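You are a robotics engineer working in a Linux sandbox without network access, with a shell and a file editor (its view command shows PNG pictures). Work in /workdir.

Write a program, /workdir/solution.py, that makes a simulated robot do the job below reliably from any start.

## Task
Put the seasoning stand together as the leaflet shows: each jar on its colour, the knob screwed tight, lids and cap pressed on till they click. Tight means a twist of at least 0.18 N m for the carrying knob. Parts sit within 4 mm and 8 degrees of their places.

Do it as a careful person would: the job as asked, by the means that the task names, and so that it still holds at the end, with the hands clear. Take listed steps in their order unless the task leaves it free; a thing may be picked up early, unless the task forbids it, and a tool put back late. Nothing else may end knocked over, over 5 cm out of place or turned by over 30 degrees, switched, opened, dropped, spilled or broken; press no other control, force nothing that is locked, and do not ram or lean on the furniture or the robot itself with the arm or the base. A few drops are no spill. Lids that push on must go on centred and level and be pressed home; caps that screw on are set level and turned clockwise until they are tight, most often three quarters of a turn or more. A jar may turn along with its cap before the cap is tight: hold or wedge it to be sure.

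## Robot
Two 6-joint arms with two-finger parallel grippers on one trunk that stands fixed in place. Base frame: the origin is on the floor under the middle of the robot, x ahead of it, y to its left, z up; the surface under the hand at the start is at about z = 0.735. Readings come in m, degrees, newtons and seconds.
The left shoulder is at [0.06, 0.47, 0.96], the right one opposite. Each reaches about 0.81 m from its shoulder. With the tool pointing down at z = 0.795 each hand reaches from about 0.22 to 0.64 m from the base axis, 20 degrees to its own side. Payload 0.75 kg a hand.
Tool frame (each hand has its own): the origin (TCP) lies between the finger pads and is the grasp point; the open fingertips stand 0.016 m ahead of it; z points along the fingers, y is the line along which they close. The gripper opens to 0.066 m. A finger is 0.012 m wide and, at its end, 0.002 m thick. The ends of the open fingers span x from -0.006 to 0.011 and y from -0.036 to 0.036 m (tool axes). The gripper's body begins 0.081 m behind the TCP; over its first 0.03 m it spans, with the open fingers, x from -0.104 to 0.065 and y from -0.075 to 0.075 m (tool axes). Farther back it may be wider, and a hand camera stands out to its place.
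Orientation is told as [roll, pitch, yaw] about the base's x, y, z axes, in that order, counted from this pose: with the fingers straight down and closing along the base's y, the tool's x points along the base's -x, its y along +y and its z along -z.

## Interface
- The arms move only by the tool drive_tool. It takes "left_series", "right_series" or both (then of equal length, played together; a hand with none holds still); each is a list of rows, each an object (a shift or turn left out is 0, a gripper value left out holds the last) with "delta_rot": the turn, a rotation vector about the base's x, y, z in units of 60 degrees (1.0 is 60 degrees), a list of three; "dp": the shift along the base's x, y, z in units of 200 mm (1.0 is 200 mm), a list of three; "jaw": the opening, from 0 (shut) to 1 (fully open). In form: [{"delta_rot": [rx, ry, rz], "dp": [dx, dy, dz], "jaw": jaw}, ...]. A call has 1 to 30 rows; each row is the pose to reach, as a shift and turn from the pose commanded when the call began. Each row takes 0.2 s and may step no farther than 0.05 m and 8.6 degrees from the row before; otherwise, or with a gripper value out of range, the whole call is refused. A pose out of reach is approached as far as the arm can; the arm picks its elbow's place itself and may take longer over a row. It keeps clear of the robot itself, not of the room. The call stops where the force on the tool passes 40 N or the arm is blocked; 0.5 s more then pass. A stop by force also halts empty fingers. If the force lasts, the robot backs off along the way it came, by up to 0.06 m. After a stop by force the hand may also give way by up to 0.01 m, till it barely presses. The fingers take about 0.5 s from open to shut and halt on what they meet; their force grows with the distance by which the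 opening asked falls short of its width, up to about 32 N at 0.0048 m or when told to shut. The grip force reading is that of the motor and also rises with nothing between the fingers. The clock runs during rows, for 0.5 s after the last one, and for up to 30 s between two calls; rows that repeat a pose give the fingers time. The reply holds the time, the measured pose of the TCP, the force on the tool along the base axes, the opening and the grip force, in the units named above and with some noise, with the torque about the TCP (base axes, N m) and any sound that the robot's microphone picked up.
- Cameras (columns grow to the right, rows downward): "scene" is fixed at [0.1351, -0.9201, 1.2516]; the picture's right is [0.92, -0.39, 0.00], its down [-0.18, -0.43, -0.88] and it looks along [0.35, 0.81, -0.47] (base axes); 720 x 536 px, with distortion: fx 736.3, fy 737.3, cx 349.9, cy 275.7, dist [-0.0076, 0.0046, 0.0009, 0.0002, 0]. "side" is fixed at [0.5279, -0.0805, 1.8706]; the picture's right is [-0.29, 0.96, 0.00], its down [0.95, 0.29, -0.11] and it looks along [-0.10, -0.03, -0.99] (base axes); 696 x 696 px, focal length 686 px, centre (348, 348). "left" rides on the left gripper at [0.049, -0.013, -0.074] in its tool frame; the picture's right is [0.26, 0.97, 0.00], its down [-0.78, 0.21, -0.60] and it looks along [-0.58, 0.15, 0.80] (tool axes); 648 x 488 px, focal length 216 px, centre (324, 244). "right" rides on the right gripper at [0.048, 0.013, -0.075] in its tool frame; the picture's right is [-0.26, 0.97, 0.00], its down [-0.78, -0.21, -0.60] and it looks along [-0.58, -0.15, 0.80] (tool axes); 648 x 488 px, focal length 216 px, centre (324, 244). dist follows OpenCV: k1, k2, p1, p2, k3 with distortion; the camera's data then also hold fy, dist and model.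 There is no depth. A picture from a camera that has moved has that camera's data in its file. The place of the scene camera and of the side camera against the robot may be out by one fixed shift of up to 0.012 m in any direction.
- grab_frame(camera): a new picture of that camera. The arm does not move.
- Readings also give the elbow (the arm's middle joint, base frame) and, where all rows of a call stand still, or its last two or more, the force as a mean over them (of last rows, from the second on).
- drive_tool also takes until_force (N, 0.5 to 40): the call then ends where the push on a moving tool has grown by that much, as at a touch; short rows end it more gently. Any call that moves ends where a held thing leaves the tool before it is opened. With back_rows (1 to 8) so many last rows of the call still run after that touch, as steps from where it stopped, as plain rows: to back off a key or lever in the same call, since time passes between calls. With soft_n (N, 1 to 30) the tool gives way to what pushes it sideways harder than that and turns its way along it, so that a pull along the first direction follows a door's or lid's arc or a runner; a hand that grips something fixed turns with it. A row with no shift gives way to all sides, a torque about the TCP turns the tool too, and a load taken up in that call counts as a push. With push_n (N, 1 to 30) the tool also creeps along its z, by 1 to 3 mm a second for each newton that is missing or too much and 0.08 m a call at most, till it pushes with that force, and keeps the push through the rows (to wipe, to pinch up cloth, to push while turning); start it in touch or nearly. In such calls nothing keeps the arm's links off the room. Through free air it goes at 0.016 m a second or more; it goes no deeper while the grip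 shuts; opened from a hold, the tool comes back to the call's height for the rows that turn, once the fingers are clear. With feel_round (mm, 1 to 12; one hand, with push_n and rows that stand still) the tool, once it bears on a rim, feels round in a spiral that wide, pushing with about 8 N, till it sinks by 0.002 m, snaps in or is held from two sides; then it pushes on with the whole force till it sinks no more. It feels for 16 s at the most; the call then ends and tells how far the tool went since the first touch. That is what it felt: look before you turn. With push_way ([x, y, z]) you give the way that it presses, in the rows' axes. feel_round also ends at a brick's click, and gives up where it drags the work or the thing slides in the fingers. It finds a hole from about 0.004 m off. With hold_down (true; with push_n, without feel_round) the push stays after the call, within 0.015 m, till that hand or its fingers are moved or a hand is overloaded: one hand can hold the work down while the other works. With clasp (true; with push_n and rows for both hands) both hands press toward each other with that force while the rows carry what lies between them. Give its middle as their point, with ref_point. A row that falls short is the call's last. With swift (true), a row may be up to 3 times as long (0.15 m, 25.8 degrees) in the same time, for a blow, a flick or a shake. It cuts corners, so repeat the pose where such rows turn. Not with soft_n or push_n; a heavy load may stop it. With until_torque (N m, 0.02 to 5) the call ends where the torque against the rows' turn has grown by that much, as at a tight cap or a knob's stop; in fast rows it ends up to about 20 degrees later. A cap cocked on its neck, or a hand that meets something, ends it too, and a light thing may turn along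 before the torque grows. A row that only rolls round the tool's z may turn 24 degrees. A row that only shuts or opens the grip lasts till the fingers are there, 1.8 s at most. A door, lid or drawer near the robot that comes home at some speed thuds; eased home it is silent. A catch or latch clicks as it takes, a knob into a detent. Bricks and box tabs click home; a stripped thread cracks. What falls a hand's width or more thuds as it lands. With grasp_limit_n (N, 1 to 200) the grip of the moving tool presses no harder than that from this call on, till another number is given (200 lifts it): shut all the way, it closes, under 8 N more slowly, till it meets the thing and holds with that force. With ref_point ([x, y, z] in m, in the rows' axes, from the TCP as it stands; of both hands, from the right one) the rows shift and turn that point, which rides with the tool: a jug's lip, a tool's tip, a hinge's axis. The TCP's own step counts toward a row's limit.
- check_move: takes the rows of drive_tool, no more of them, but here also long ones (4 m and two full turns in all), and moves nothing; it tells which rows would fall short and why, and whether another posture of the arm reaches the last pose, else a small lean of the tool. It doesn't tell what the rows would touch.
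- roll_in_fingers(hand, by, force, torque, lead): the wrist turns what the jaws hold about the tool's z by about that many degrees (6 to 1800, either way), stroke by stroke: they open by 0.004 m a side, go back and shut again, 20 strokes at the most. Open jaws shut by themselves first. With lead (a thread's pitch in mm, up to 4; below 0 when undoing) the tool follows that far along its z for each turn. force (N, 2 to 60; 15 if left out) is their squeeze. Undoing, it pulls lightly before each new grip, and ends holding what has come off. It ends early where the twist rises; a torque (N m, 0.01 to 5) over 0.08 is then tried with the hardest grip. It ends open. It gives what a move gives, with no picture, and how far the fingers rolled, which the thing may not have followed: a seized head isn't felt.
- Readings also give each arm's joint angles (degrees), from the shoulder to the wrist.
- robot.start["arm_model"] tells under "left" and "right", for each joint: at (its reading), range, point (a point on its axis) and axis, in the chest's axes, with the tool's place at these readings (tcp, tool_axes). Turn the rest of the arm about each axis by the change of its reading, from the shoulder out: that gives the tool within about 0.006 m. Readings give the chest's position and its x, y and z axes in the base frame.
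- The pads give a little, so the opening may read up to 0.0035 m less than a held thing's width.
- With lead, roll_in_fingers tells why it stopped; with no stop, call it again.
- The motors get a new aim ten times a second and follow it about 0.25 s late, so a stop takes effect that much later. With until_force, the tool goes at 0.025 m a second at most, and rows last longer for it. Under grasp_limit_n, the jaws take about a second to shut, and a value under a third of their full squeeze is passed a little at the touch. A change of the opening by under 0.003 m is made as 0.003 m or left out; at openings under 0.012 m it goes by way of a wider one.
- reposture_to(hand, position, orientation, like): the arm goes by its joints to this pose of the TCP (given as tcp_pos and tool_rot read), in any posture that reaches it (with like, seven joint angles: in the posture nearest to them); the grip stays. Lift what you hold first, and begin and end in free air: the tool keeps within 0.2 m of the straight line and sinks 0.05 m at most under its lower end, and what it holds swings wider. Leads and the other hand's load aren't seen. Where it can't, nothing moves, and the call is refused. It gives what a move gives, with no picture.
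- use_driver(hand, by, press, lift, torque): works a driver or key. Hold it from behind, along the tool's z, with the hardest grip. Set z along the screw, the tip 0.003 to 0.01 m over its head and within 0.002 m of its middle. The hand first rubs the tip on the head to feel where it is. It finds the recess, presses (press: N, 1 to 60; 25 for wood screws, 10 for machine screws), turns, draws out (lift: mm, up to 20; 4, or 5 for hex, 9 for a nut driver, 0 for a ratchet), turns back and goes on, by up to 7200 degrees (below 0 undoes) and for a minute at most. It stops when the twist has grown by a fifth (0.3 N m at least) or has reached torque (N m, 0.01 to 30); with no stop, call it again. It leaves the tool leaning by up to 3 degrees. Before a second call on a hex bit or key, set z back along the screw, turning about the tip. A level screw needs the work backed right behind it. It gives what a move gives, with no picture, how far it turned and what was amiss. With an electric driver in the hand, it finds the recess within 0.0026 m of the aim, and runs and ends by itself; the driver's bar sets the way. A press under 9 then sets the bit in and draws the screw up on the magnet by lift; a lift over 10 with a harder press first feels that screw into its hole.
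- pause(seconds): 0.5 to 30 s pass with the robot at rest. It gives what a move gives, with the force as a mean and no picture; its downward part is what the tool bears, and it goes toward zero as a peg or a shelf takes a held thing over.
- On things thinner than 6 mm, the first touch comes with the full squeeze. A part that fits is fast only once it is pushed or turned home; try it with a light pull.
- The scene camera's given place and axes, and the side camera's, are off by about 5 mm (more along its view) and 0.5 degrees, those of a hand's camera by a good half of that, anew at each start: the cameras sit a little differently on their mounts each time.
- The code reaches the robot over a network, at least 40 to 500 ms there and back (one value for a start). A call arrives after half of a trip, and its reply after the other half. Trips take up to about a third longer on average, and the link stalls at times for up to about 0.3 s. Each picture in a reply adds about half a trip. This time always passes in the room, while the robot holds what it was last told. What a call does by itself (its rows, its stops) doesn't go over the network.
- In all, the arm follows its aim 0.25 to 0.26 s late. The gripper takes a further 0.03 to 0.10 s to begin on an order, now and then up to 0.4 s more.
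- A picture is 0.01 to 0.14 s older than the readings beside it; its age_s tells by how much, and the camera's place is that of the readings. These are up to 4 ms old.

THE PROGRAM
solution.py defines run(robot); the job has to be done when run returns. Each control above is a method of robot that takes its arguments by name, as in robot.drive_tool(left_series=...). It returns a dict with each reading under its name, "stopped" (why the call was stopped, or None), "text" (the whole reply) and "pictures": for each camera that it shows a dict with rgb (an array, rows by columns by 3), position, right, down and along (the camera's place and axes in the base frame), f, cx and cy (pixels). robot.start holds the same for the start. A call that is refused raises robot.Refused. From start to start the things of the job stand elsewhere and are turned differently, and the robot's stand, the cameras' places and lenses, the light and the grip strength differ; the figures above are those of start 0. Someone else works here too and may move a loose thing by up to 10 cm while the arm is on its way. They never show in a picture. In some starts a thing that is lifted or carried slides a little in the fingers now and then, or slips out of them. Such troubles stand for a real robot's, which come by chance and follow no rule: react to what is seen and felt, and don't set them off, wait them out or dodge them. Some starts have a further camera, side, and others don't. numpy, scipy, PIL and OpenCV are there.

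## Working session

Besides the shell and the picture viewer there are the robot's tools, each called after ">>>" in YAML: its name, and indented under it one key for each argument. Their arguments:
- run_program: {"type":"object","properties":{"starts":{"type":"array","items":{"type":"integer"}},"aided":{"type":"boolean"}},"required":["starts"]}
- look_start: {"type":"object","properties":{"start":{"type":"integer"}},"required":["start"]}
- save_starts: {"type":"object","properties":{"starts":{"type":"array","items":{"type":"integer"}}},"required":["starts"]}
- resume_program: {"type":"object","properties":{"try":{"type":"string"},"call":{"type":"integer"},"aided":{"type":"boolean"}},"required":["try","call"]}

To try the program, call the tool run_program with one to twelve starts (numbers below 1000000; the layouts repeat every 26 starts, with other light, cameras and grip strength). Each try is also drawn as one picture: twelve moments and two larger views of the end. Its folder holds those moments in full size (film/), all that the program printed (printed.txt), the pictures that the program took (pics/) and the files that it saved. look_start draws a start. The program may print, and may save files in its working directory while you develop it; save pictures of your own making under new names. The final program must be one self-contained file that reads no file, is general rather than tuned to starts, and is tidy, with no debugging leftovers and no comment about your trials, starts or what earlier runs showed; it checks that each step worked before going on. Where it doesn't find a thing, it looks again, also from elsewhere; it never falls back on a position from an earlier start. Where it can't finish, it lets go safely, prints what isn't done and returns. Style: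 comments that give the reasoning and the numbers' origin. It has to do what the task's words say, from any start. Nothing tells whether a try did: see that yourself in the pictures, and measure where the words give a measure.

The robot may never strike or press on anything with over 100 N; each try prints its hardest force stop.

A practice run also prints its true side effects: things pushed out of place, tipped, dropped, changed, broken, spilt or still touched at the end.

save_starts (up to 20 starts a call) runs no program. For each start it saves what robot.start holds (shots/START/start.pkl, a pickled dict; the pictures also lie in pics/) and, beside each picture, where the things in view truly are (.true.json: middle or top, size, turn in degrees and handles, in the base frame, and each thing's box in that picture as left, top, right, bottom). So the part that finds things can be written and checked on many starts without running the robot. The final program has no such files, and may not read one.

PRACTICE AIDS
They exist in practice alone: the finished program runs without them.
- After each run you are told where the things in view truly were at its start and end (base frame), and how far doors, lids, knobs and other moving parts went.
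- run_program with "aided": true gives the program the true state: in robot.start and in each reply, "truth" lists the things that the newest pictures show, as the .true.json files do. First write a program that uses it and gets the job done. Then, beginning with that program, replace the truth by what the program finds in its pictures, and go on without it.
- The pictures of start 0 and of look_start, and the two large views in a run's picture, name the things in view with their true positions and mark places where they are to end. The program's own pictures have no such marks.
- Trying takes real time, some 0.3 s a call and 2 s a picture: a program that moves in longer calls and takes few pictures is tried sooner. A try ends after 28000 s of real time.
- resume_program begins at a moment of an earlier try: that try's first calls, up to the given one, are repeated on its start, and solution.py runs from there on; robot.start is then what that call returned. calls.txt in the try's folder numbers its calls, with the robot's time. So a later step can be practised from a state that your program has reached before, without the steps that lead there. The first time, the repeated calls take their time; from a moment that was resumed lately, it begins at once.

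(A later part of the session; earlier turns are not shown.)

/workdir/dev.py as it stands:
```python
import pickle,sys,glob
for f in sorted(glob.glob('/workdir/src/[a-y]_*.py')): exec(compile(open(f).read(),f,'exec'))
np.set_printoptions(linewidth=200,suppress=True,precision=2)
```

>>> run_program:
  starts: [200,201,202,203,204,205,206,207,208,209,210,211]

```text
start 200: the program ran to its end; ended at 1150 s after 885 calls; force stops 0; side effects: none; picture: runs/024_start200/film.png
truly, at the start (base frame, m): bamboo spacer middle [0.367, -0.24, 0.75], turned -180.0 degrees; bamboo guard plate middle [0.595, 0.179, 0.763], turned -90.0 degrees; chilli jar middle [0.37, -0.42, 0.77], turned 168.0 degrees; sugar jar middle [0.461, -0.503, 0.78], turned -4.0 degrees; peanut jar middle [0.538, -0.383, 0.78], turned 106.0 degrees; pickle jar middle [0.528, -0.451, 0.78], turned -90.0 degrees; bamboo spoon middle [0.445, 0.269, 0.796], turned -90.0 degrees; bamboo spoon middle [0.445, 0.209, 0.796], turned -90.0 degrees; bamboo spoon middle [0.445, 0.149, 0.796], turned -90.0 degrees; bamboo spoon middle [0.445, 0.089, 0.796], turned -90.0 degrees; toothpick pot middle [0.615, -0.021, 0.78], turned -143.0 degrees; carrying knob middle [0.522, -0.29, 0.76], turned 139.0 degrees; jar lid middle [0.649, -0.153, 0.757], turned -138.0 degrees; jar lid middle [0.598, -0.285, 0.757], turned -88.0 degrees; jar lid middle [0.642, -0.402, 0.757], turned -37.0 degrees; jar lid middle [0.558, -0.532, 0.756], turned 96.0 degrees
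truly, at the end (base frame, m): bamboo spacer middle [0.479, -0.107, 0.78], turned -162.0 degrees; bamboo guard plate middle [0.479, -0.108, 0.797], turned -92.0 degrees; chilli jar middle [0.444, -0.05, 0.79], turned 147.0 degrees; sugar jar middle [0.442, -0.162, 0.79], turned 34.0 degrees; peanut jar middle [0.515, -0.052, 0.79], turned 130.0 degrees; pickle jar middle [0.512, -0.165, 0.79], turned -17.0 degrees; bamboo spoon middle [0.516, 0.0, 0.806], turned -92.0 degrees; bamboo spoon middle [0.445, 0.001, 0.806], turned -91.0 degrees; bamboo spoon middle [0.442, -0.214, 0.806], turned -90.0 degrees; bamboo spoon middle [0.512, -0.216, 0.806], turned -91.0 degrees; toothpick pot middle [0.433, -0.105, 0.79], turned -58.0 degrees; carrying knob middle [0.478, -0.107, 0.845], turned 108.0 degrees; jar lid middle [0.442, -0.162, 0.83], turned -130.0 degrees; jar lid middle [0.515, -0.052, 0.83], turned -59.0 degrees; jar lid middle [0.444, -0.05, 0.83], turned 5.0 degrees; jar lid middle [0.512, -0.165, 0.83], turned 129.0 degrees
Setback: the plate slipped out of the fingers
Setback: the right hand doesn't get round the spoon 2
The stand is put together.

start 201: the program ran to its end; ended at 1354 s after 822 calls; force stops 0; side effects: none; picture: runs/024_start201/film.png
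truly, at the start (base frame, m): bamboo spacer middle [0.352, -0.267, 0.75], turned 10.0 degrees; bamboo guard plate middle [0.595, 0.179, 0.763], turned -90.0 degrees; chilli jar middle [0.356, -0.382, 0.77], turned -25.0 degrees; sugar jar middle [0.427, -0.509, 0.78], turned -116.0 degrees; peanut jar middle [0.518, -0.361, 0.78], turned -87.0 degrees; pickle jar middle [0.508, -0.449, 0.78], turned -26.0 degrees; bamboo spoon middle [0.445, 0.269, 0.796], turned -90.0 degrees; bamboo spoon middle [0.445, 0.209, 0.796], turned -90.0 degrees; bamboo spoon middle [0.445, 0.149, 0.796], turned -90.0 degrees; bamboo spoon middle [0.445, 0.089, 0.796], turned -90.0 degrees; toothpick pot middle [0.626, 0.012, 0.78], turned -179.0 degrees; carrying knob middle [0.52, -0.275, 0.76], turned -155.0 degrees; jar lid middle [0.625, -0.181, 0.757], turned -90.0 degrees; jar lid middle [0.624, -0.281, 0.757], turned 125.0 degrees; jar lid middle [0.613, -0.414, 0.757], turned -14.0 degrees; jar lid middle [0.609, -0.508, 0.757], turned 38.0 degrees
truly, at the end (base frame, m): bamboo spacer middle [0.482, -0.108, 0.78], turned 10.0 degrees; bamboo guard plate middle [0.482, -0.108, 0.797], turned -89.0 degrees; chilli jar middle [0.446, -0.052, 0.79], turned -54.0 degrees; sugar jar middle [0.45, -0.165, 0.79], turned -74.0 degrees; peanut jar middle [0.514, -0.05, 0.79], turned -75.0 degrees; pickle jar middle [0.52, -0.163, 0.79], turned 53.0 degrees; bamboo spoon middle [0.515, 0.002, 0.806], turned -92.0 degrees; bamboo spoon middle [0.445, 0.0, 0.806], turned -89.0 degrees; bamboo spoon middle [0.451, -0.216, 0.806], turned -89.0 degrees; bamboo spoon middle [0.521, -0.215, 0.806], turned -88.0 degrees; toothpick pot middle [0.437, -0.108, 0.79], turned 93.0 degrees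; carrying knob middle [0.482, -0.108, 0.845], turned 146.0 degrees; jar lid middle [0.45, -0.165, 0.83], turned -65.0 degrees; jar lid middle [0.446, -0.052, 0.83], turned 152.0 degrees; jar lid middle [0.52, -0.163, 0.83], turned 20.0 degrees; jar lid middle [0.514, -0.05, 0.83], turned 83.0 degrees
Setback: the lid 2 has been moved
The stand is put together.

start 202: the program ran to its end; ended at 1718 s after 1093 calls; force stops 0; side effects: none; picture: runs/024_start202/film.png
truly, at the start (base frame, m): bamboo spacer middle [0.363, -0.24, 0.75], turned -101.0 degrees; bamboo guard plate middle [0.595, 0.229, 0.763], turned -90.0 degrees; chilli jar middle [0.413, -0.311, 0.78], turned 106.0 degrees; sugar jar middle [0.434, -0.43, 0.78], turned 146.0 degrees; peanut jar middle [0.528, -0.311, 0.78], turned -90.0 degrees; pickle jar middle [0.528, -0.401, 0.78], turned -90.0 degrees; bamboo spoon middle [0.445, 0.319, 0.796], turned -90.0 degrees; bamboo spoon middle [0.445, 0.259, 0.796], turned -90.0 degrees; bamboo spoon middle [0.445, 0.199, 0.796], turned -90.0 degrees; bamboo spoon middle [0.445, 0.139, 0.796], turned -90.0 degrees; toothpick pot middle [0.596, 0.048, 0.78], turned -100.0 degrees; carrying knob middle [0.51, -0.231, 0.79], turned -90.0 degrees; jar lid middle [0.625, -0.131, 0.757], turned -90.0 degrees; jar lid middle [0.625, -0.221, 0.757], turned -90.0 degrees; jar lid middle [0.617, -0.328, 0.757], turned -165.0 degrees; jar lid middle [0.618, -0.446, 0.757], turned 128.0 degrees
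truly, at the end (base frame, m): bamboo spacer middle [0.456, -0.059, 0.78], turned -112.0 degrees; bamboo guard plate middle [0.456, -0.06, 0.797], turned -88.0 degrees; chilli jar middle [0.418, -0.007, 0.79], turned 83.0 degrees; sugar jar middle [0.424, -0.117, 0.79], turned -173.0 degrees; peanut jar middle [0.488, -0.001, 0.79], turned 4.0 degrees; pickle jar middle [0.494, -0.115, 0.79], turned -14.0 degrees; bamboo spoon middle [0.496, -0.165, 0.806], turned -87.0 degrees; bamboo spoon middle [0.426, -0.168, 0.806], turned -87.0 degrees; bamboo spoon middle [0.485, 0.049, 0.806], turned -88.0 degrees; bamboo spoon middle [0.414, -0.058, 0.794], turned 156.0 degrees; toothpick pot middle [0.289, -0.182, 0.77], turned -126.0 degrees; carrying knob middle [0.457, -0.059, 0.845], turned -98.0 degrees; jar lid middle [0.424, -0.117, 0.83], turned -90.0 degrees; jar lid middle [0.418, -0.007, 0.83], turned -58.0 degrees; jar lid middle [0.494, -0.115, 0.83], turned -141.0 degrees; jar lid middle [0.488, -0.001, 0.83], turned -158.0 degrees
Setback: the peanut jar slipped out of the fingers
Setback: the right hand doesn't get round the spoon 1
Setback: the right hand doesn't get round the spoon 1
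Setback: the spoon 1 isn't seen where it was
Setback: no spoon 1 is known within reach
Setback: no spoon 1 is known within reach
Not done: spoon beside the chilli jar; toothpick pot in its hole; cap on the pot

start 203: the program ran to its end; ended at 1348 s after 892 calls; force stops 0; side effects: none; picture: runs/024_start203/film.png
truly, at the start (base frame, m): bamboo spacer middle [0.5, -0.377, 0.76], turned 155.0 degrees; bamboo guard plate middle [0.595, 0.229, 0.763], turned -90.0 degrees; chilli jar middle [0.454, -0.296, 0.78], turned -2.0 degrees; sugar jar middle [0.418, -0.532, 0.76], turned 178.0 degrees; peanut jar middle [0.365, -0.233, 0.77], turned 42.0 degrees; pickle jar middle [0.514, -0.452, 0.78], turned -73.0 degrees; bamboo spoon middle [0.445, 0.319, 0.796], turned -90.0 degrees; bamboo spoon middle [0.445, 0.259, 0.796], turned -90.0 degrees; bamboo spoon middle [0.445, 0.199, 0.796], turned -90.0 degrees; bamboo spoon middle [0.445, 0.139, 0.796], turned -90.0 degrees; toothpick pot middle [0.637, 0.042, 0.78], turned 113.0 degrees; carrying knob middle [0.51, -0.231, 0.79], turned -90.0 degrees; jar lid middle [0.616, -0.117, 0.757], turned -117.0 degrees; jar lid middle [0.649, -0.225, 0.757], turned -97.0 degrees; jar lid middle [0.611, -0.331, 0.757], turned 6.0 degrees; jar lid middle [0.635, -0.475, 0.757], turned -96.0 degrees
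truly, at the end (base frame, m): bamboo spacer middle [0.471, -0.057, 0.78], turned -127.0 degrees; bamboo guard plate middle [0.472, -0.056, 0.797], turned -92.0 degrees; chilli jar middle [0.437, 0.0, 0.79], turned -31.0 degrees; sugar jar middle [0.433, -0.111, 0.79], turned 166.0 degrees; peanut jar middle [0.507, -0.001, 0.79], turned 96.0 degrees; pickle jar middle [0.504, -0.115, 0.79], turned -15.0 degrees; bamboo spoon middle [0.438, 0.053, 0.806], turned -90.0 degrees; bamboo spoon middle [0.508, 0.051, 0.806], turned -91.0 degrees; bamboo spoon middle [0.433, -0.165, 0.806], turned -91.0 degrees; bamboo spoon middle [0.502, -0.165, 0.806], turned -91.0 degrees; toothpick pot middle [0.426, -0.055, 0.79], turned 14.0 degrees; carrying knob middle [0.471, -0.057, 0.845], turned -83.0 degrees; jar lid middle [0.433, -0.111, 0.83], turned -116.0 degrees; jar lid middle [0.437, 0.0, 0.83], turned -87.0 degrees; jar lid middle [0.504, -0.115, 0.83], turned 30.0 degrees; jar lid middle [0.507, -0.001, 0.83], turned -20.0 degrees
The stand is put together.

start 204: the program ran to its end; ended at 1324 s after 868 calls; force stops 0; side effects: none; picture: runs/024_start204/film.png
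truly, at the start (base frame, m): bamboo spacer middle [0.43, -0.249, 0.76], turned 141.0 degrees; bamboo guard plate middle [0.595, 0.229, 0.763], turned -90.0 degrees; chilli jar middle [0.355, -0.296, 0.77], turned -106.0 degrees; sugar jar middle [0.409, -0.414, 0.78], turned 135.0 degrees; peanut jar middle [0.528, -0.311, 0.78], turned -90.0 degrees; pickle jar middle [0.528, -0.401, 0.78], turned -90.0 degrees; bamboo spoon middle [0.445, 0.319, 0.796], turned -90.0 degrees; bamboo spoon middle [0.445, 0.259, 0.796], turned -90.0 degrees; bamboo spoon middle [0.445, 0.199, 0.796], turned -90.0 degrees; bamboo spoon middle [0.445, 0.139, 0.796], turned -90.0 degrees; toothpick pot middle [0.653, 0.022, 0.78], turned 95.0 degrees; carrying knob middle [0.553, -0.244, 0.76], turned -5.0 degrees; jar lid middle [0.625, -0.131, 0.757], turned -90.0 degrees; jar lid middle [0.649, -0.238, 0.757], turned -7.0 degrees; jar lid middle [0.611, -0.369, 0.757], turned -84.0 degrees; jar lid middle [0.609, -0.446, 0.757], turned 89.0 degrees
truly, at the end (base frame, m): bamboo spacer middle [0.461, -0.059, 0.78], turned 144.0 degrees; bamboo guard plate middle [0.462, -0.06, 0.797], turned -96.0 degrees; chilli jar middle [0.431, -0.001, 0.79], turned -109.0 degrees; sugar jar middle [0.42, -0.113, 0.79], turned 163.0 degrees; peanut jar middle [0.503, -0.007, 0.79], turned -69.0 degrees; pickle jar middle [0.49, -0.119, 0.79], turned -13.0 degrees; bamboo spoon middle [0.506, 0.044, 0.806], turned -96.0 degrees; bamboo spoon middle [0.436, 0.051, 0.806], turned -95.0 degrees; bamboo spoon middle [0.416, -0.163, 0.806], turned -96.0 degrees; bamboo spoon middle [0.485, -0.171, 0.806], turned -96.0 degrees; toothpick pot middle [0.417, -0.054, 0.79], turned -17.0 degrees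; carrying knob middle [0.462, -0.059, 0.845], turned 105.0 degrees; jar lid middle [0.42, -0.113, 0.83], turned -74.0 degrees; jar lid middle [0.431, -0.001, 0.83], turned 16.0 degrees; jar lid middle [0.49, -0.119, 0.83], turned -43.0 degrees; jar lid middle [0.503, -0.007, 0.83], turned 137.0 degrees
The stand is put together.

start 205: the program ran to its end; ended at 1949 s after 1102 calls; force stops 0; side effects: none; picture: runs/024_start205/film.png
truly, at the start (base frame, m): bamboo spacer middle [0.381, -0.24, 0.75], turned -145.0 degrees; bamboo guard plate middle [0.595, 0.229, 0.763], turned -90.0 degrees; chilli jar middle [0.368, -0.35, 0.77], turned -129.0 degrees; sugar jar middle [0.431, -0.542, 0.76], turned 3.0 degrees; peanut jar middle [0.454, -0.25, 0.78], turned 174.0 degrees; pickle jar middle [0.528, -0.401, 0.78], turned -90.0 degrees; bamboo spoon middle [0.445, 0.319, 0.796], turned -90.0 degrees; bamboo spoon middle [0.445, 0.259, 0.796], turned -90.0 degrees; bamboo spoon middle [0.445, 0.199, 0.796], turned -90.0 degrees; bamboo spoon middle [0.445, 0.139, 0.796], turned -90.0 degrees; toothpick pot middle [0.655, 0.006, 0.78], turned 36.0 degrees; carrying knob middle [0.559, -0.232, 0.76], turned 110.0 degrees; jar lid middle [0.607, -0.122, 0.757], turned 160.0 degrees; jar lid middle [0.625, -0.221, 0.757], turned -90.0 degrees; jar lid middle [0.574, -0.328, 0.757], turned 174.0 degrees; jar lid middle [0.636, -0.441, 0.757], turned -135.0 degrees
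truly, at the end (base frame, m): bamboo spacer middle [0.464, -0.071, 0.78], turned -106.0 degrees; bamboo guard plate middle [0.464, -0.071, 0.797], turned -92.0 degrees; chilli jar middle [0.43, -0.016, 0.79], turned -171.0 degrees; sugar jar middle [0.428, -0.127, 0.79], turned 150.0 degrees; peanut jar middle [0.502, -0.018, 0.79], turned -175.0 degrees; pickle jar middle [0.497, -0.13, 0.79], turned -32.0 degrees; bamboo spoon middle [0.503, 0.035, 0.806], turned -92.0 degrees; bamboo spoon middle [0.435, 0.038, 0.806], turned -92.0 degrees; bamboo spoon middle [0.496, -0.181, 0.806], turned -92.0 degrees; bamboo spoon middle [0.426, -0.177, 0.806], turned -92.0 degrees; toothpick pot middle [0.42, -0.07, 0.79], turned -143.0 degrees; carrying knob middle [0.465, -0.072, 0.845], turned -110.0 degrees; jar lid middle [0.428, -0.127, 0.83], turned 156.0 degrees; jar lid middle [0.43, -0.016, 0.83], turned -71.0 degrees; jar lid middle [0.497, -0.13, 0.83], turned -108.0 degrees; jar lid middle [0.502, -0.018, 0.83], turned -87.0 degrees
Setback: the right hand doesn't get round the pot
Setback: the cap has been moved
Setback: the cap isn't seen where it was
Setback: the base isn't seen where it was
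Setback: the plate isn't seen where it was
Setback: the spoon 2 isn't seen where it was
Setback: the spoon 4 isn't seen where it was
Setback: the spoon 3 isn't seen where it was
The stand is put together.

start 206: the program ran to its end; ended at 1794 s after 1117 calls; force stops 1, the hardest at 40 N; side effects: none; picture: runs/024_start206/film.png
truly, at the start (base frame, m): bamboo spacer middle [0.343, -0.22, 0.75], turned -2.0 degrees; bamboo guard plate middle [0.595, 0.229, 0.763], turned -90.0 degrees; chilli jar middle [0.365, -0.287, 0.774], turned -1.0 degrees; sugar jar middle [0.455, -0.46, 0.78], turned -11.0 degrees; peanut jar middle [0.545, -0.312, 0.78], turned -152.0 degrees; pickle jar middle [0.533, -0.391, 0.78], turned -11.0 degrees; bamboo spoon middle [0.445, 0.319, 0.796], turned -90.0 degrees; bamboo spoon middle [0.445, 0.259, 0.796], turned -90.0 degrees; bamboo spoon middle [0.445, 0.199, 0.796], turned -90.0 degrees; bamboo spoon middle [0.445, 0.139, 0.796], turned -90.0 degrees; toothpick pot middle [0.606, 0.04, 0.78], turned 13.0 degrees; carrying knob middle [0.51, -0.231, 0.79], turned -90.0 degrees; jar lid middle [0.645, -0.118, 0.757], turned 146.0 degrees; jar lid middle [0.625, -0.221, 0.757], turned -90.0 degrees; jar lid middle [0.641, -0.326, 0.757], turned 82.0 degrees; jar lid middle [0.619, -0.469, 0.757], turned 36.0 degrees
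truly, at the end (base frame, m): bamboo spacer middle [0.437, -0.09, 0.78], turned 99.0 degrees; bamboo guard plate middle [0.437, -0.089, 0.797], turned -81.0 degrees; chilli jar middle [0.392, -0.04, 0.79], turned -133.0 degrees; sugar jar middle [0.413, -0.151, 0.79], turned 43.0 degrees; peanut jar middle [0.461, -0.029, 0.79], turned -111.0 degrees; pickle jar middle [0.48, -0.139, 0.79], turned 68.0 degrees; bamboo spoon middle [0.422, -0.203, 0.806], turned -80.0 degrees; bamboo spoon middle [0.4, -0.086, 0.804], turned 64.0 degrees; bamboo spoon middle [0.396, -0.11, 0.806], turned 138.0 degrees; bamboo spoon middle [0.491, -0.191, 0.806], turned -81.0 degrees; toothpick pot middle [0.341, -0.121, 0.77], turned -8.0 degrees; carrying knob middle [0.436, -0.09, 0.845], turned -70.0 degrees; jar lid middle [0.413, -0.151, 0.83], turned 156.0 degrees; jar lid middle [0.392, -0.04, 0.83], turned -51.0 degrees; jar lid middle [0.48, -0.139, 0.83], turned 110.0 degrees; jar lid middle [0.461, -0.029, 0.83], turned 116.0 degrees
Setback: the spoon 2 isn't seen where it was
Setback: the right hand met something on its way
Setback: the spoon 3 slipped out of the fingers
Setback: the base isn't seen where it was
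Setback: no spoon 2 is known within reach
Not done: spoon beside the peanut jar; spoon beside the chilli jar; toothpick pot in its hole; cap on the pot

start 207: the program ran to its end; ended at 1268 s after 912 calls; force stops 0; side effects: none; picture: runs/024_start207/film.png
truly, at the start (base frame, m): bamboo spacer middle [0.4, -0.23, 0.76], turned 133.0 degrees; bamboo guard plate middle [0.595, 0.229, 0.763], turned -90.0 degrees; chilli jar middle [0.36, -0.296, 0.77], turned -151.0 degrees; sugar jar middle [0.437, -0.463, 0.78], turned -3.0 degrees; peanut jar middle [0.528, -0.311, 0.78], turned -90.0 degrees; pickle jar middle [0.511, -0.445, 0.78], turned 94.0 degrees; bamboo spoon middle [0.445, 0.319, 0.796], turned -90.0 degrees; bamboo spoon middle [0.445, 0.259, 0.796], turned -90.0 degrees; bamboo spoon middle [0.445, 0.199, 0.796], turned -90.0 degrees; bamboo spoon middle [0.445, 0.139, 0.796], turned -90.0 degrees; toothpick pot middle [0.657, 0.052, 0.78], turned -47.0 degrees; carrying knob middle [0.51, -0.231, 0.79], turned -90.0 degrees; jar lid middle [0.625, -0.131, 0.757], turned -90.0 degrees; jar lid middle [0.631, -0.211, 0.757], turned -121.0 degrees; jar lid middle [0.625, -0.311, 0.757], turned -90.0 degrees; jar lid middle [0.602, -0.418, 0.757], turned -106.0 degrees
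truly, at the end (base frame, m): bamboo spacer middle [0.483, -0.058, 0.78], turned 132.0 degrees; bamboo guard plate middle [0.483, -0.058, 0.797], turned -90.0 degrees; chilli jar middle [0.446, -0.003, 0.79], turned -119.0 degrees; sugar jar middle [0.448, -0.114, 0.79], turned 44.0 degrees; peanut jar middle [0.516, -0.002, 0.79], turned -69.0 degrees; pickle jar middle [0.518, -0.113, 0.79], turned 164.0 degrees; bamboo spoon middle [0.447, 0.051, 0.806], turned -90.0 degrees; bamboo spoon middle [0.517, 0.052, 0.806], turned -90.0 degrees; bamboo spoon middle [0.449, -0.165, 0.806], turned -90.0 degrees; bamboo spoon middle [0.517, -0.166, 0.806], turned -89.0 degrees; toothpick pot middle [0.437, -0.059, 0.79], turned -148.0 degrees; carrying knob middle [0.482, -0.058, 0.845], turned -96.0 degrees; jar lid middle [0.448, -0.114, 0.83], turned -81.0 degrees; jar lid middle [0.446, -0.003, 0.83], turned -104.0 degrees; jar lid middle [0.518, -0.113, 0.83], turned -66.0 degrees; jar lid middle [0.516, -0.002, 0.83], turned -37.0 degrees
Setback: the peanut jar isn't seen where it was
Setback: the right hand doesn't get round the spoon 2
The stand is put together.

start 208: the program ran to its end; ended at 1360 s after 867 calls; force stops 0; side effects: none; picture: runs/024_start208/film.png
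truly, at the start (base frame, m): bamboo spacer middle [0.375, -0.25, 0.745], turned -82.0 degrees; bamboo guard plate middle [0.595, 0.229, 0.763], turned -90.0 degrees; chilli jar middle [0.419, -0.31, 0.78], turned -52.0 degrees; sugar jar middle [0.405, -0.473, 0.78], turned 106.0 degrees; peanut jar middle [0.528, -0.311, 0.78], turned -90.0 degrees; pickle jar middle [0.524, -0.414, 0.78], turned -74.0 degrees; bamboo spoon middle [0.445, 0.319, 0.796], turned -90.0 degrees; bamboo spoon middle [0.445, 0.259, 0.796], turned -90.0 degrees; bamboo spoon middle [0.445, 0.199, 0.796], turned -90.0 degrees; bamboo spoon middle [0.445, 0.139, 0.796], turned -90.0 degrees; toothpick pot middle [0.61, 0.044, 0.78], turned -162.0 degrees; carrying knob middle [0.51, -0.231, 0.79], turned -90.0 degrees; jar lid middle [0.602, -0.13, 0.757], turned -179.0 degrees; jar lid middle [0.648, -0.24, 0.757], turned -89.0 degrees; jar lid middle [0.625, -0.311, 0.757], turned -90.0 degrees; jar lid middle [0.643, -0.468, 0.757], turned -154.0 degrees
truly, at the end (base frame, m): bamboo spacer middle [0.479, -0.06, 0.78], turned 50.0 degrees; bamboo guard plate middle [0.479, -0.06, 0.797], turned -88.0 degrees; chilli jar middle [0.442, -0.007, 0.79], turned -64.0 degrees; sugar jar middle [0.446, -0.119, 0.79], turned 147.0 degrees; peanut jar middle [0.512, -0.004, 0.79], turned -41.0 degrees; pickle jar middle [0.516, -0.116, 0.79], turned -1.0 degrees; bamboo spoon middle [0.439, 0.046, 0.806], turned -88.0 degrees; bamboo spoon middle [0.51, 0.049, 0.806], turned -87.0 degrees; bamboo spoon middle [0.448, -0.17, 0.806], turned -88.0 degrees; bamboo spoon middle [0.517, -0.168, 0.806], turned -88.0 degrees; toothpick pot middle [0.434, -0.061, 0.79], turned 108.0 degrees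; carrying knob middle [0.479, -0.06, 0.845], turned -90.0 degrees; jar lid middle [0.512, -0.004, 0.83], turned -96.0 degrees; jar lid middle [0.446, -0.119, 0.83], turned -62.0 degrees; jar lid middle [0.442, -0.007, 0.83], turned -52.0 degrees; jar lid middle [0.516, -0.116, 0.83], turned -119.0 degrees
The stand is put together.

start 209: the program ran to its end; ended at 1507 s after 892 calls; force stops 0; side effects: none; picture: runs/024_start209/film.png
truly, at the start (base frame, m): bamboo spacer middle [0.362, -0.197, 0.75], turned -116.0 degrees; bamboo guard plate middle [0.595, 0.229, 0.763], turned -90.0 degrees; chilli jar middle [0.364, -0.262, 0.77], turned 75.0 degrees; sugar jar middle [0.443, -0.444, 0.78], turned -144.0 degrees; peanut jar middle [0.528, -0.311, 0.78], turned -90.0 degrees; pickle jar middle [0.543, -0.403, 0.78], turned -154.0 degrees; bamboo spoon middle [0.445, 0.319, 0.796], turned -90.0 degrees; bamboo spoon middle [0.445, 0.259, 0.796], turned -90.0 degrees; bamboo spoon middle [0.445, 0.199, 0.796], turned -90.0 degrees; bamboo spoon middle [0.445, 0.139, 0.796], turned -90.0 degrees; toothpick pot middle [0.66, 0.057, 0.78], turned -99.0 degrees; carrying knob middle [0.51, -0.231, 0.79], turned -90.0 degrees; jar lid middle [0.643, -0.126, 0.757], turned 10.0 degrees; jar lid middle [0.624, -0.234, 0.757], turned -157.0 degrees; jar lid middle [0.625, -0.311, 0.757], turned -90.0 degrees; jar lid middle [0.634, -0.454, 0.757], turned -115.0 degrees
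truly, at the end (base frame, m): bamboo spacer middle [0.484, -0.054, 0.78], turned -158.0 degrees; bamboo guard plate middle [0.484, -0.054, 0.797], turned -91.0 degrees; chilli jar middle [0.449, 0.002, 0.79], turned 91.0 degrees; sugar jar middle [0.449, -0.11, 0.79], turned -95.0 degrees; peanut jar middle [0.519, 0.002, 0.79], turned -41.0 degrees; pickle jar middle [0.518, -0.112, 0.79], turned -94.0 degrees; bamboo spoon middle [0.45, 0.054, 0.806], turned -90.0 degrees; bamboo spoon middle [0.52, 0.054, 0.806], turned -91.0 degrees; bamboo spoon middle [0.447, -0.155, 0.814], turned -89.0 degrees; bamboo spoon middle [0.517, -0.163, 0.806], turned -89.0 degrees; toothpick pot middle [0.437, -0.054, 0.79], turned 114.0 degrees; carrying knob middle [0.483, -0.055, 0.845], turned -76.0 degrees; jar lid middle [0.449, -0.11, 0.83], turned 24.0 degrees; jar lid middle [0.449, 0.002, 0.83], turned -126.0 degrees; jar lid middle [0.518, -0.112, 0.83], turned -67.0 degrees; jar lid middle [0.519, 0.002, 0.83], turned -42.0 degrees
Setback: the lid 4 isn't seen where it was
Setback: the right hand doesn't get round the spoon 2
The stand is put together.

start 210: the program ran to its end; ended at 1665 s after 965 calls; force stops 0; side effects: none; picture: runs/024_start210/film.png
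truly, at the start (base frame, m): bamboo spacer middle [0.377, -0.146, 0.75], turned 29.0 degrees; bamboo guard plate middle [0.595, 0.329, 0.763], turned -90.0 degrees; chilli jar middle [0.422, -0.211, 0.78], turned -21.0 degrees; sugar jar middle [0.33, -0.338, 0.76], turned -95.0 degrees; peanut jar middle [0.553, -0.197, 0.78], turned 160.0 degrees; pickle jar middle [0.539, -0.332, 0.78], turned -161.0 degrees; bamboo spoon middle [0.445, 0.419, 0.796], turned -90.0 degrees; bamboo spoon middle [0.445, 0.359, 0.796], turned -90.0 degrees; bamboo spoon middle [0.445, 0.299, 0.796], turned -90.0 degrees; bamboo spoon middle [0.445, 0.239, 0.796], turned -90.0 degrees; toothpick pot middle [0.597, 0.09, 0.78], turned -74.0 degrees; carrying knob middle [0.51, -0.131, 0.79], turned -90.0 degrees; jar lid middle [0.602, -0.038, 0.757], turned -176.0 degrees; jar lid middle [0.625, -0.121, 0.757], turned -90.0 degrees; jar lid middle [0.625, -0.211, 0.757], turned -90.0 degrees; jar lid middle [0.623, -0.364, 0.757], turned -136.0 degrees
truly, at the end (base frame, m): bamboo spacer middle [0.478, 0.045, 0.78], turned 75.0 degrees; bamboo guard plate middle [0.478, 0.045, 0.797], turned -91.0 degrees; chilli jar middle [0.443, 0.101, 0.79], turned 17.0 degrees; sugar jar middle [0.442, -0.01, 0.79], turned 144.0 degrees; peanut jar middle [0.513, 0.101, 0.79], turned 176.0 degrees; pickle jar middle [0.511, -0.012, 0.79], turned -113.0 degrees; bamboo spoon middle [0.441, -0.062, 0.806], turned -89.0 degrees; bamboo spoon middle [0.445, 0.153, 0.806], turned -91.0 degrees; bamboo spoon middle [0.513, 0.154, 0.806], turned -91.0 degrees; bamboo spoon middle [0.51, -0.064, 0.806], turned -91.0 degrees; toothpick pot middle [0.433, 0.045, 0.79], turned -74.0 degrees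; carrying knob middle [0.478, 0.045, 0.845], turned -78.0 degrees; jar lid middle [0.513, 0.101, 0.83], turned -161.0 degrees; jar lid middle [0.443, 0.101, 0.83], turned -78.0 degrees; jar lid middle [0.442, -0.01, 0.83], turned -71.0 degrees; jar lid middle [0.511, -0.012, 0.83], turned -104.0 degrees
Setback: the peanut jar doesn't go in
Setback: the lid 2 has been moved
The stand is put together.

start 211: the program ran to its end; ended at 1113 s after 795 calls; force stops 0; side effects: none; picture: runs/024_start211/film.png
truly, at the start (base frame, m): bamboo spacer middle [0.539, -0.298, 0.76], turned 65.0 degrees; bamboo guard plate middle [0.595, 0.229, 0.763], turned -90.0 degrees; chilli jar middle [0.455, -0.276, 0.78], turned -16.0 degrees; sugar jar middle [0.454, -0.459, 0.78], turned -159.0 degrees; peanut jar middle [0.356, -0.207, 0.77], turned -116.0 degrees; pickle jar middle [0.528, -0.401, 0.78], turned -90.0 degrees; bamboo spoon middle [0.445, 0.319, 0.796], turned -90.0 degrees; bamboo spoon middle [0.445, 0.259, 0.796], turned -90.0 degrees; bamboo spoon middle [0.445, 0.199, 0.796], turned -90.0 degrees; bamboo spoon middle [0.445, 0.139, 0.796], turned -90.0 degrees; toothpick pot middle [0.613, -0.036, 0.78], turned -72.0 degrees; carrying knob middle [0.55, -0.235, 0.76], turned -166.0 degrees; jar lid middle [0.618, -0.142, 0.757], turned 28.0 degrees; jar lid middle [0.625, -0.221, 0.757], turned -90.0 degrees; jar lid middle [0.649, -0.312, 0.757], turned 0.0 degrees; jar lid middle [0.612, -0.446, 0.757], turned -150.0 degrees
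truly, at the end (base frame, m): bamboo spacer middle [0.481, -0.058, 0.78], turned 83.0 degrees; bamboo guard plate middle [0.48, -0.057, 0.797], turned -92.0 degrees; chilli jar middle [0.446, -0.003, 0.79], turned -60.0 degrees; sugar jar middle [0.444, -0.114, 0.79], turned -124.0 degrees; peanut jar middle [0.516, -0.003, 0.79], turned -95.0 degrees; pickle jar middle [0.513, -0.116, 0.79], turned -23.0 degrees; bamboo spoon middle [0.517, 0.05, 0.806], turned -91.0 degrees; bamboo spoon middle [0.447, 0.052, 0.806], turned -92.0 degrees; bamboo spoon middle [0.443, -0.166, 0.806], turned -92.0 degrees; bamboo spoon middle [0.514, -0.168, 0.806], turned -91.0 degrees; toothpick pot middle [0.436, -0.058, 0.79], turned 11.0 degrees; carrying knob middle [0.48, -0.058, 0.845], turned 118.0 degrees; jar lid middle [0.444, -0.114, 0.83], turned 36.0 degrees; jar lid middle [0.446, -0.003, 0.83], turned -56.0 degrees; jar lid middle [0.513, -0.116, 0.83], turned 17.0 degrees; jar lid middle [0.516, -0.003, 0.83], turned -179.0 degrees
The stand is put together.
```

```bash
cd /workdir; ls runs/024_start202 | head; ls runs/024_start202/pics | wc -l; head -c 1500 runs/024_start202/calls.txt; echo; cat rp.py; cat zlog.py; cat zdev.py; cat ev.sh lg.sh
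```

```text
calls.txt
film
film.png
pics
printed.txt
solution.py
692
1 4.7 s drive_tool
2 7.1 s drive_tool
3 7.2 s grab_frame
4 11.3 s drive_tool
5 11.5 s grab_frame
6 13.5 s drive_tool
7 13.6 s grab_frame
8 15.8 s drive_tool
9 15.9 s grab_frame
10 17.7 s drive_tool
11 17.8 s grab_frame
12 20.0 s drive_tool
13 20.1 s grab_frame
14 22.6 s drive_tool
15 22.7 s grab_frame
16 24.7 s drive_tool
17 24.8 s grab_frame
18 26.8 s drive_tool
19 26.9 s grab_frame
20 30.1 s drive_tool
21 33.0 s drive_tool
22 33.1 s grab_frame
23 37.1 s drive_tool
24 37.2 s grab_frame
25 39.2 s drive_tool
26 39.4 s grab_frame
27 41.8 s drive_tool
28 42.0 s grab_frame
29 44.6 s drive_tool
30 44.7 s grab_frame
31 77.6 s drive_tool
32 77.8 s grab_frame
33 79.2 s drive_tool
34 79.3 s grab_frame
35 80.7 s drive_tool
36 80.9 s grab_frame
37 81.8 s drive_tool
38 83.1 s drive_tool
39 84.5 s drive_tool
40 84.6 s grab_frame
41 89.3 s drive_tool
42 89.5 s grab_frame
43 91.2 s drive_tool
44 92.2 s drive_tool
45 93.0 s drive_tool
46 94.2 s drive_tool
47 96.3 s drive_tool
48 96.4 s grab_frame
49 101.9 s drive_tool
50 107.1 s drive_tool
51 107.2 s grab_frame
52 108.7 s drive_tool
53 108.8 s grab_frame
54 110.2 s drive_tool
55 110.3 s grab_frame
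56 111.4 s drive_tool
57 112.6 s drive_tool
58 114.1 s drive_tool
59 114.2 s grab_frame
60 121.1 s drive_tool
61 122.6 s drive_tool
62 122.7 s grab_frame
63 124.9 s drive_tool
64 125.9 s drive_tool
65 126.7 s drive_tool
66 128.8 s drive_tool
67 130.8 s drive_tool
68 131.0 s grab_frame
69 136.9 s drive_tool
70 137.0 s grab_frame
71 138.7 s drive_too
from dev import *
import dev,lib0,json,os,time
exec(open('/workdir/zdev.py').read(),dev.__dict__); dev.World.look=dev._look
from dev import *
def pic(d,n,cam):
    p=json.load(open(f'{d}/pics/{n:03d}_{cam}.json')); p['rgb']=cv2.imread(f'{d}/pics/{n:03d}_{cam}.png')[...,::-1]; return p
class Replay:
    "gives the logged pictures in turn; moves only advance to the readings of the next picture"
    def __init__(s,run):
        s.d=d='/workdir/runs/'+run; s.L=pickle.load(open(d+'/log.pkl','rb')); s.n=0
        s.start=pickle.load(open(d+'/start.pkl','rb')) if os.path.exists(d+'/start.pkl') else None
        s.shots=[l for l in s.L if l[1]=='grab_frame']
        s.num=dict(zip([l[0] for l in s.shots],sorted(k for k in (int(os.path.basename(f).split('_')[0]) for f in glob.glob(d+'/pics/*.json') if 'true' not in f) if k)))
    def goto(s,W,l):
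        a=getattr(W,l[2]['camera']); a.read([m for m in s.L if m[0]<l[0] and m[1]=='drive_tool' and a.side+'_series' in m[2]][-1][3]); s.n=l[0]; return a
    def grab_frame(s,camera): return {'pictures':{camera:pic(s.d,s.num[s.n],camera)}}
def start_of(R):
    # readings at the start were not logged: take the camera's place as the tool's
    st=dict(R.L[0][3]); st['pictures']={c:pic(R.d,0,c) for c in ('left','right','scene')}; return st
def replay_survey(run):
    R=Replay(run); R.start=start_of(R)
    for side in ('left','right'):   # seat the camera on the first picture of that hand instead
        l=next(l for l in R.shots if l[2]['camera']==side); R.start['pictures'][side]=pic(R.d,R.num[l[0]],side)
        R.start.update({k:v for k,v in [m for m in R.L if m[0]<l[0] and m[1]=='drive_tool' and side+'_series' in m[2]][-1][3].items() if k.startswith(side)})
    W=World(R)
    def lr(W,P,*a):
        V=[]
        for l in R.shots[:14 if run>"016" else 10]:
            v=W.look(R.goto(W,l)); V.append((v,inverse(W.bench.pose)@v.pose))
        for v,p in V: v.pose=W.bench.pose@p
        raise StopIteration([v for v,_ in V if v.placed])
    dev.look_round=lr
    try: lay_out(W); survey(W)
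    except StopIteration as e: return W,e.args[0]
if __name__=='__main__':
  for run in sys.argv[1:]:
    t0=time.time(); W,V=replay_survey(run)
    print(run,' '.join('%s%d/%d/%d'%(v.arm.side[0],*[v.fits[t].share*100 for t in W.things[:3]]) for v in V),W.bench.pose[:2,3]/MM,'%.0fs'%(time.time()-t0))
    for v in V: v.arm=v.fits=None
    W.things=W.things[:3]
    W.robot=W.left.robot=W.right.robot=None
    pickle.dump((W,V),open(f'/workdir/runs/{run}/wv.pkl','wb'))
_F=[None]
def log(*a):
    if _F[0] is None: _F[0]=open('log.txt','w')
    print(_R[0].n,*a,file=_F[0],flush=True)
_R=[None]; STAT=[]
def wrap_fn(owner,name,before=None,after=None):
    f=owner[name] if isinstance(owner,dict) else getattr(owner,name)
    def g(*a,**k):
        if before: before(*a,**k)
        r=f(*a,**k)
        if after: after(r,*a,**k)
        return r
    if isinstance(owner,dict): owner[name]=g
    else: setattr(owner,name,g)
G=globals()
def truth_of(W,t):
    T=[x for x in (W.robot.truth or []) if t.name.split()[0] in x['name'] and ('lid' in x['name'])==(t.kind is LID)]
    if not T: return ''
    x=min(T,key=lambda x:np.linalg.norm(x['centre']-t.middle)); return ' TRUE d%s tilt %s yaw %s'%(((x['centre']-t.middle)/MM).round(),x['tilt'],x['yaw'])
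wrap_fn(G,'take',lambda W,t,m:log('TAKE',desc(t,m)),lambda r,W,t,m:log('  held',inhand(t),m.arm.width))
wrap_fn(G,'locate',None,lambda r,W,t,*a:log('LOCATE',t.name,r,*([(t.middle/MM).round(),'axis',t.pose[:3,2].round(2).tolist(),truth_of(W,t)] if r else [])))
wrap_fn(Search,'best',None,lambda r,S,*a:log('  best',S.thing.name,'%.2f'%r[0]))
wrap_fn(G,'shut_in',None,lambda r,W,s:log('EARLY',*[t.name for t in r]))
def _rec(W,tr,g):
    log('RECOVER',tr,[t.name for t in tr.lost]); STAT.append(1)
    if len(STAT)>5: raise KeyboardInterrupt
wrap_fn(G,'recover',_rec)
wrap_fn(Carry,'__init__',None,None)
wrap_fn(Carry,'approach',lambda c:log('  carry cost %.1f q'%c.cost,(c.arm.joints_for(c.tool(c.spot.pose[:3,3]))/DEG).round(),'op',round(c.opening/MM)))
def _off(c,m): return (c.thing.pose[:3,3]-m.place)/MM
_M=[None]
wrap_fn(Carry,'enter',lambda c,m:_M.__setitem__(0,m),lambda r,c,m:log('  in',m.on.name,_off(c,m),inhand(c.thing)))
wrap_fn(Carry,'hover',None,lambda r,c,m,a:log('    hover',_off(c,m),'tilt',np.arcsin(c.thing.pose[:2,2])/DEG))
wrap_fn(Carry,'move',None,lambda r,c,*a,**k:log('      sunk',_off(c,_M[0]),'F',c.arm.force.round()))
wrap_fn(Carry,'circle',None,lambda r,c,p,k:log('      circled',k/MM,_off(c,_M[0]),'F',c.arm.force.round()))
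wrap_fn(G,'find_stand',None,lambda r,W:log('LOCATE stand',rel(W,W.base)))
_C=[None]
wrap_fn(Carry,'set_down',lambda c:_C.__setitem__(0,c))
wrap_fn(Carry,'press',None,lambda r,c:log('  press',r,_off(c,_M[0]),'F',c.arm.force.round()))
wrap_fn(Carry,'let_go',None,lambda r,c:log('  DONE',rel(c.world,c.thing),'|',rel(c.world,c.world.base),truth_of(c.world,c.thing)))
wrap_fn(Wrench,'stroke',None,lambda r,w:log('   stroke',r,'went %d'%((w.high-w.angle())/DEG),rel(w.world,w.knob),'|',rel(w.world,w.world.plate)[-8:],'|',rel(w.world,w.world.base)))
wrap_fn(World,'look',None,lambda v,W,a,*th:log('        look',' '.join('%s %d/%d'%(t.name,f.share*100,f.count) for t,f in v.fits.items())))
_DONE=[]
wrap_fn(G,'bring',lambda W,p,g,*a:(save(W,'b%04d'%W.robot.n,[t and t.name for t in _DONE]),log('BRING',p[0].name)),None)
RESUME=None
def run(robot):
    R=_R[0]=Rec(robot); W=None
    try:
        if RESUME:
            W,names=restore(R,RESUME); _DONE.extend(n and named(W,n) for n in names)
            for a in W.arms: a.read(robot.start)
        else:
            W=World(R); lay_out(W); survey(W)
        steps=leaflet(W); assemble(W,steps,_DONE); withdraw(W)
        print('left',[step.text for step, thing in itertools.zip_longest(steps, _DONE) if not (thing and step.goal.holds(thing))])
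    except BaseException: log(traceback.format_exc()); print(traceback.format_exc()[-400:])
    pickle.dump(R.log,open('log.pkl','wb')); print('done',sum(map(bool,_DONE)),'calls',R.n,'real',round(time.time()-R.t0),'cpu',round(time.process_time()))


# ================= development harness =================
import pickle,time,os,traceback
np.set_printoptions(linewidth=200,suppress=True,precision=1)
SC=np.r_[[MM]*3,[DEG]*3]
class Rec:
    def __init__(s,robot): s.r=robot; s.start=robot.start; s.Refused=robot.Refused; s.n=0; s.log=[]; s.truth=robot.start.get('truth'); s.t0=time.time()
    def __getattr__(s,k):
        if k.startswith('__'): raise AttributeError(k)
        def call(**kw):
            out=getattr(s.r,k)(**kw); s.n+=1
            if out.get('truth'): s.truth=out['truth']
            s.log.append((s.n,k,kw,{a:b for a,b in out.items() if a not in('pictures','text')}))
            if s.n>1700: raise KeyboardInterrupt
            if out.get('stopped'): log('   STOP',out['stopped'][:110])
            for l in out.get('text','').split('\n'):
                if k!='grab_frame' and not any(l.startswith(p) for p in ('t:','left_','right_','chest','left joints','right joints','stopped','stops so far')) and l.strip(): log('   >',l[:200])
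            return out
        return call
def overlay(W,view,things,k=1.5):
    im=cv2.resize(view.rgb[...,::-1],None,fx=k,fy=k,interpolation=cv2.INTER_CUBIC)
    for t,col in zip(things,[(255,255,0),(255,0,255),(0,255,255),(0,0,255),(0,255,0)]*9):
        P,T=visible_edges(view,t.seen(),W.covers(view,t),spacing=5)
        for u in (view.project(P)+0.5)*k-0.5: cv2.circle(im,(int(u[0]*16),int(u[1]*16)),13,col,-1,cv2.LINE_AA,4)
    return im
def snap(W,view,tag=''):
    im=overlay(W,view,list(view.fits)); cv2.putText(im,'%d %s '%(W.robot.n,tag)+' '.join('%s %.2f'%(t.name,f.share) for t,f in view.fits.items()),(5,22),0,0.7,(255,255,255),2)
    cv2.imwrite('s%04d.jpg'%W.robot.n,im[:560],[1,88])
class _P(pickle.Pickler):
    def persistent_id(s,o):
        if isinstance(o,Rec): return 'robot'
        if isinstance(o,Kind): return next(k for k,v in KINDS.items() if v is o)
        if isinstance(o,type) and o.__name__ in ('World','Arm','Drive','Thing','Mouth','Spot'): return 'class '+o.__name__
class _U(pickle.Unpickler):
    def persistent_load(s,p): return s.robot if p=='robot' else globals()[p[6:]] if p.startswith('class ') else KINDS[p]
def save(W,name,extra=None):
    with open(name+'.state','wb') as f: _P(f).dump((W.robot.n,W,extra))
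KINDS=dict(bench=BENCH,base=BASE,plate=PLATE,spacer=SPACER,knob=KNOB,sugar=JAR,chilli=JAR,pickle=JAR,peanut=JAR,lid=LID,pot=POT,cap=CAP,spoon=SPOON)
def restore(robot,path):
    u=_U(open(path,'rb')); u.robot=robot; n,W,extra=u.load()
    if robot: robot.n=n
    return W,extra
def named(W,n): return next(t for t in W.things if t.name==n)
def tell(W,n):
    for t in W.robot.truth:
        if n in t['name']: print('    truth',t['name'],np.array(t['centre'])/MM,'tilt',t['tilt'],'yaw',t['yaw'])
_look=World.look
def _look2(W,a,*th):
    v=_look(W,a,*th); snap(W,v); return v
World.look=_look2
def inhand(t):
    p=t.place; return 'foot %s axis %s'%(p[:3,3]/MM,np.arcsin(p[:3,2])/DEG)
def rel(W,t):
    p=inverse(W.base.pose if t is not W.base else W.bench.pose)@t.pose; return '%s foot %s tilt %s'%(t.name,p[:3,3]/MM,np.arcsin(p[:2,2])/DEG)+(' yaw %.1f'%(np.arctan2(p[1,0],p[0,0])/DEG) if t.kind in (PLATE,SPOON,BASE) else '')
def desc(t,m):
    if m.arm is None: return 'NONE'
    T=t.pose@m.tool; q=m.arm.joints_for(T); gp=apply(m.grip.pose,GRIP_POINT)
    return '%s(z%.1f): %s at%s pitch %d q%s op %d cost %.1f to %s z%.1f'%(t.name,t.pose[2,2],m.arm.side,(gp/MM).round(),round(np.arcsin(-m.grip.pose[2,0])/DEG),(q/DEG).round(),m.opening/MM,m.cost,(m.to.pose[:3,3]/MM).round(),m.to.pose[2,2])
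#!/bin/bash
# ev.sh RUN [to] : compact events
awk -v b=${2:-9999} -v a=${3:-0} '$1<=b && $1>=a' /workdir/runs/$1/log.txt | grep -E "^[0-9]+ (TAKE|RECOVER|EARLY [a-z]|  DONE|   STOP|   >|  press|LOCATE .* False|Trace)" | grep -v "heard: snap" | sed -E 's/ +/ /g; s/\. / /g; s/\.\]/]/g; s/\[ /[/g; s/ tilt \[0 0\]//; s/stopped in row //; s/\(the readings.*//; s/; the commanded.*//; s/ op [0-9]+//; s/ at\[0 0 / @/; s/\| base foot/|B/; s/approached as far as the arm can//; s/TRUE d/T/; s/ yaw -?[0-9]+\.0$//' | cut -c1-${W:-135}
#!/bin/bash
# lg.sh RUN [from to] [all]
f=/workdir/runs/$1/log.txt
if [ -z "$2" ]; then grep -E "^[0-9]+ (TAKE|RECOVER|EARLY|  DONE|   STOP|   >|  press)" $f | cut -c1-${W:-170}
else awk -v a=$2 -v b=$3 '$1>=a && $1<=b' $f | cut -c1-${W:-170}; fi
```

View /workdir/runs/024_start206/film.png

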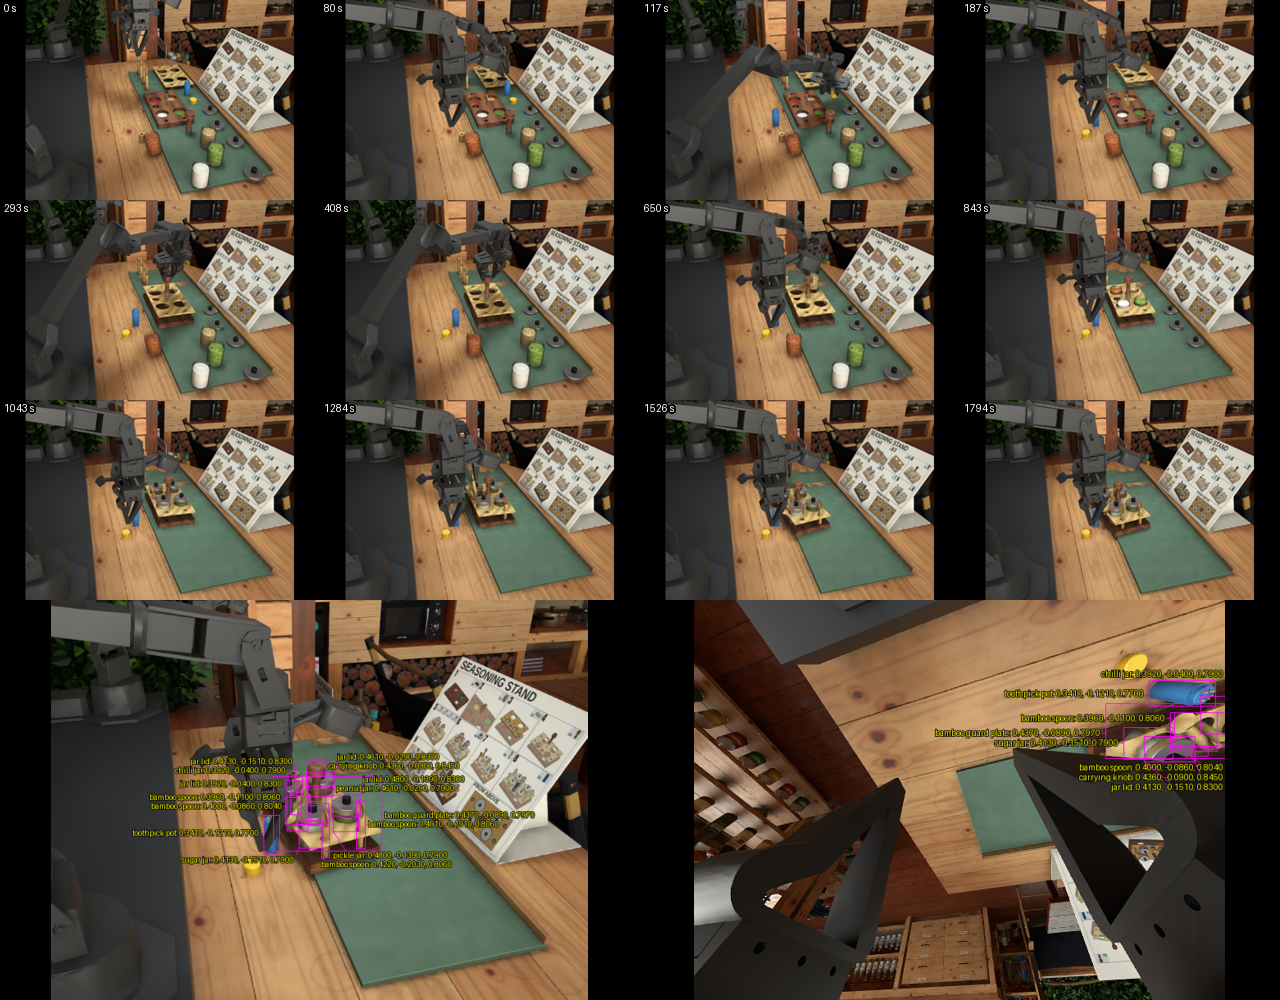

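```bash
cd /workdir && ls runs/024_start202/pics | tail -4; cat runs/024_start202/pics/300_*.json; echo; cat mont.py; ls runs/024_start202/film; for r in 021 022; do for d in runs/${r}_*; do echo $d $(grep -c "get round the spoon" $d/log.txt) $(grep -E "TAKE spoon" $d/log.txt | wc -l) $(grep -E "RECOVER" $d/log.txt | grep -c spoon); done; done
```

```text
997_left.json
997_left.png
999_left.json
999_left.png

import sys,glob,cv2,numpy as np
d=sorted(glob.glob('/workdir/runs/'+sys.argv[1]))[-1]; fs=sorted(glob.glob(d+'/s*.jpg'))
sel=eval(sys.argv[2]) if len(sys.argv)>2 else None
if isinstance(sel,slice): fs=fs[sel]
elif isinstance(sel,tuple): fs=[f for f in fs if sel[0]<=int(f[-8:-4])<=sel[1]]
elif sel: fs=[f for f in fs if int(f[-8:-4]) in sel]
n=int(sys.argv[3]) if len(sys.argv)>3 else 3
ims=[cv2.imread(f) for f in fs]; print(len(ims)); ims+=[0*ims[0]]*(-len(ims)%n)
M=np.vstack([np.hstack(ims[i:i+n]) for i in range(0,len(ims),n)]); k=min(1,1800/M.shape[1],1800/M.shape[0])
cv2.imwrite('/workdir/v/a.png',cv2.resize(M,None,fx=k,fy=k,interpolation=cv2.INTER_AREA))
00_0s.png
01_78s.png
02_114s.png
03_186s.png
04_289s.png
05_400s.png
06_616s.png
07_800s.png
08_987s.png
09_1218s.png
10_1427s.png
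11_1718s.png
runs/021_start131 0 6 0
runs/021_start133 0 6 0
runs/021_start135 0 6 0
runs/021_start136 0 6 0
runs/021_start138 0 6 0
runs/021_start140 0 6 0
runs/021_start141 0 6 0
runs/021_start142 0 6 0
runs/021_start144 0 6 0
runs/021_start146 0 6 0
runs/021_start149 0 5 0
runs/021_start150 0 6 0
runs/022_start152 0 6 0
runs/022_start153 0 7 0
runs/022_start155 0 6 0
runs/022_start156 0 0 0
runs/022_start158 0 5 0
runs/022_start159 0 6 0
runs/022_start161 0 6 0
runs/022_start163 0 4 0
runs/022_start164 0 6 0
runs/022_start169 0 6 0
runs/022_start170 0 6 0
runs/022_start173 0 6 0cat: 'runs/024_start202/pics/300_*.json': No such file or directory
```

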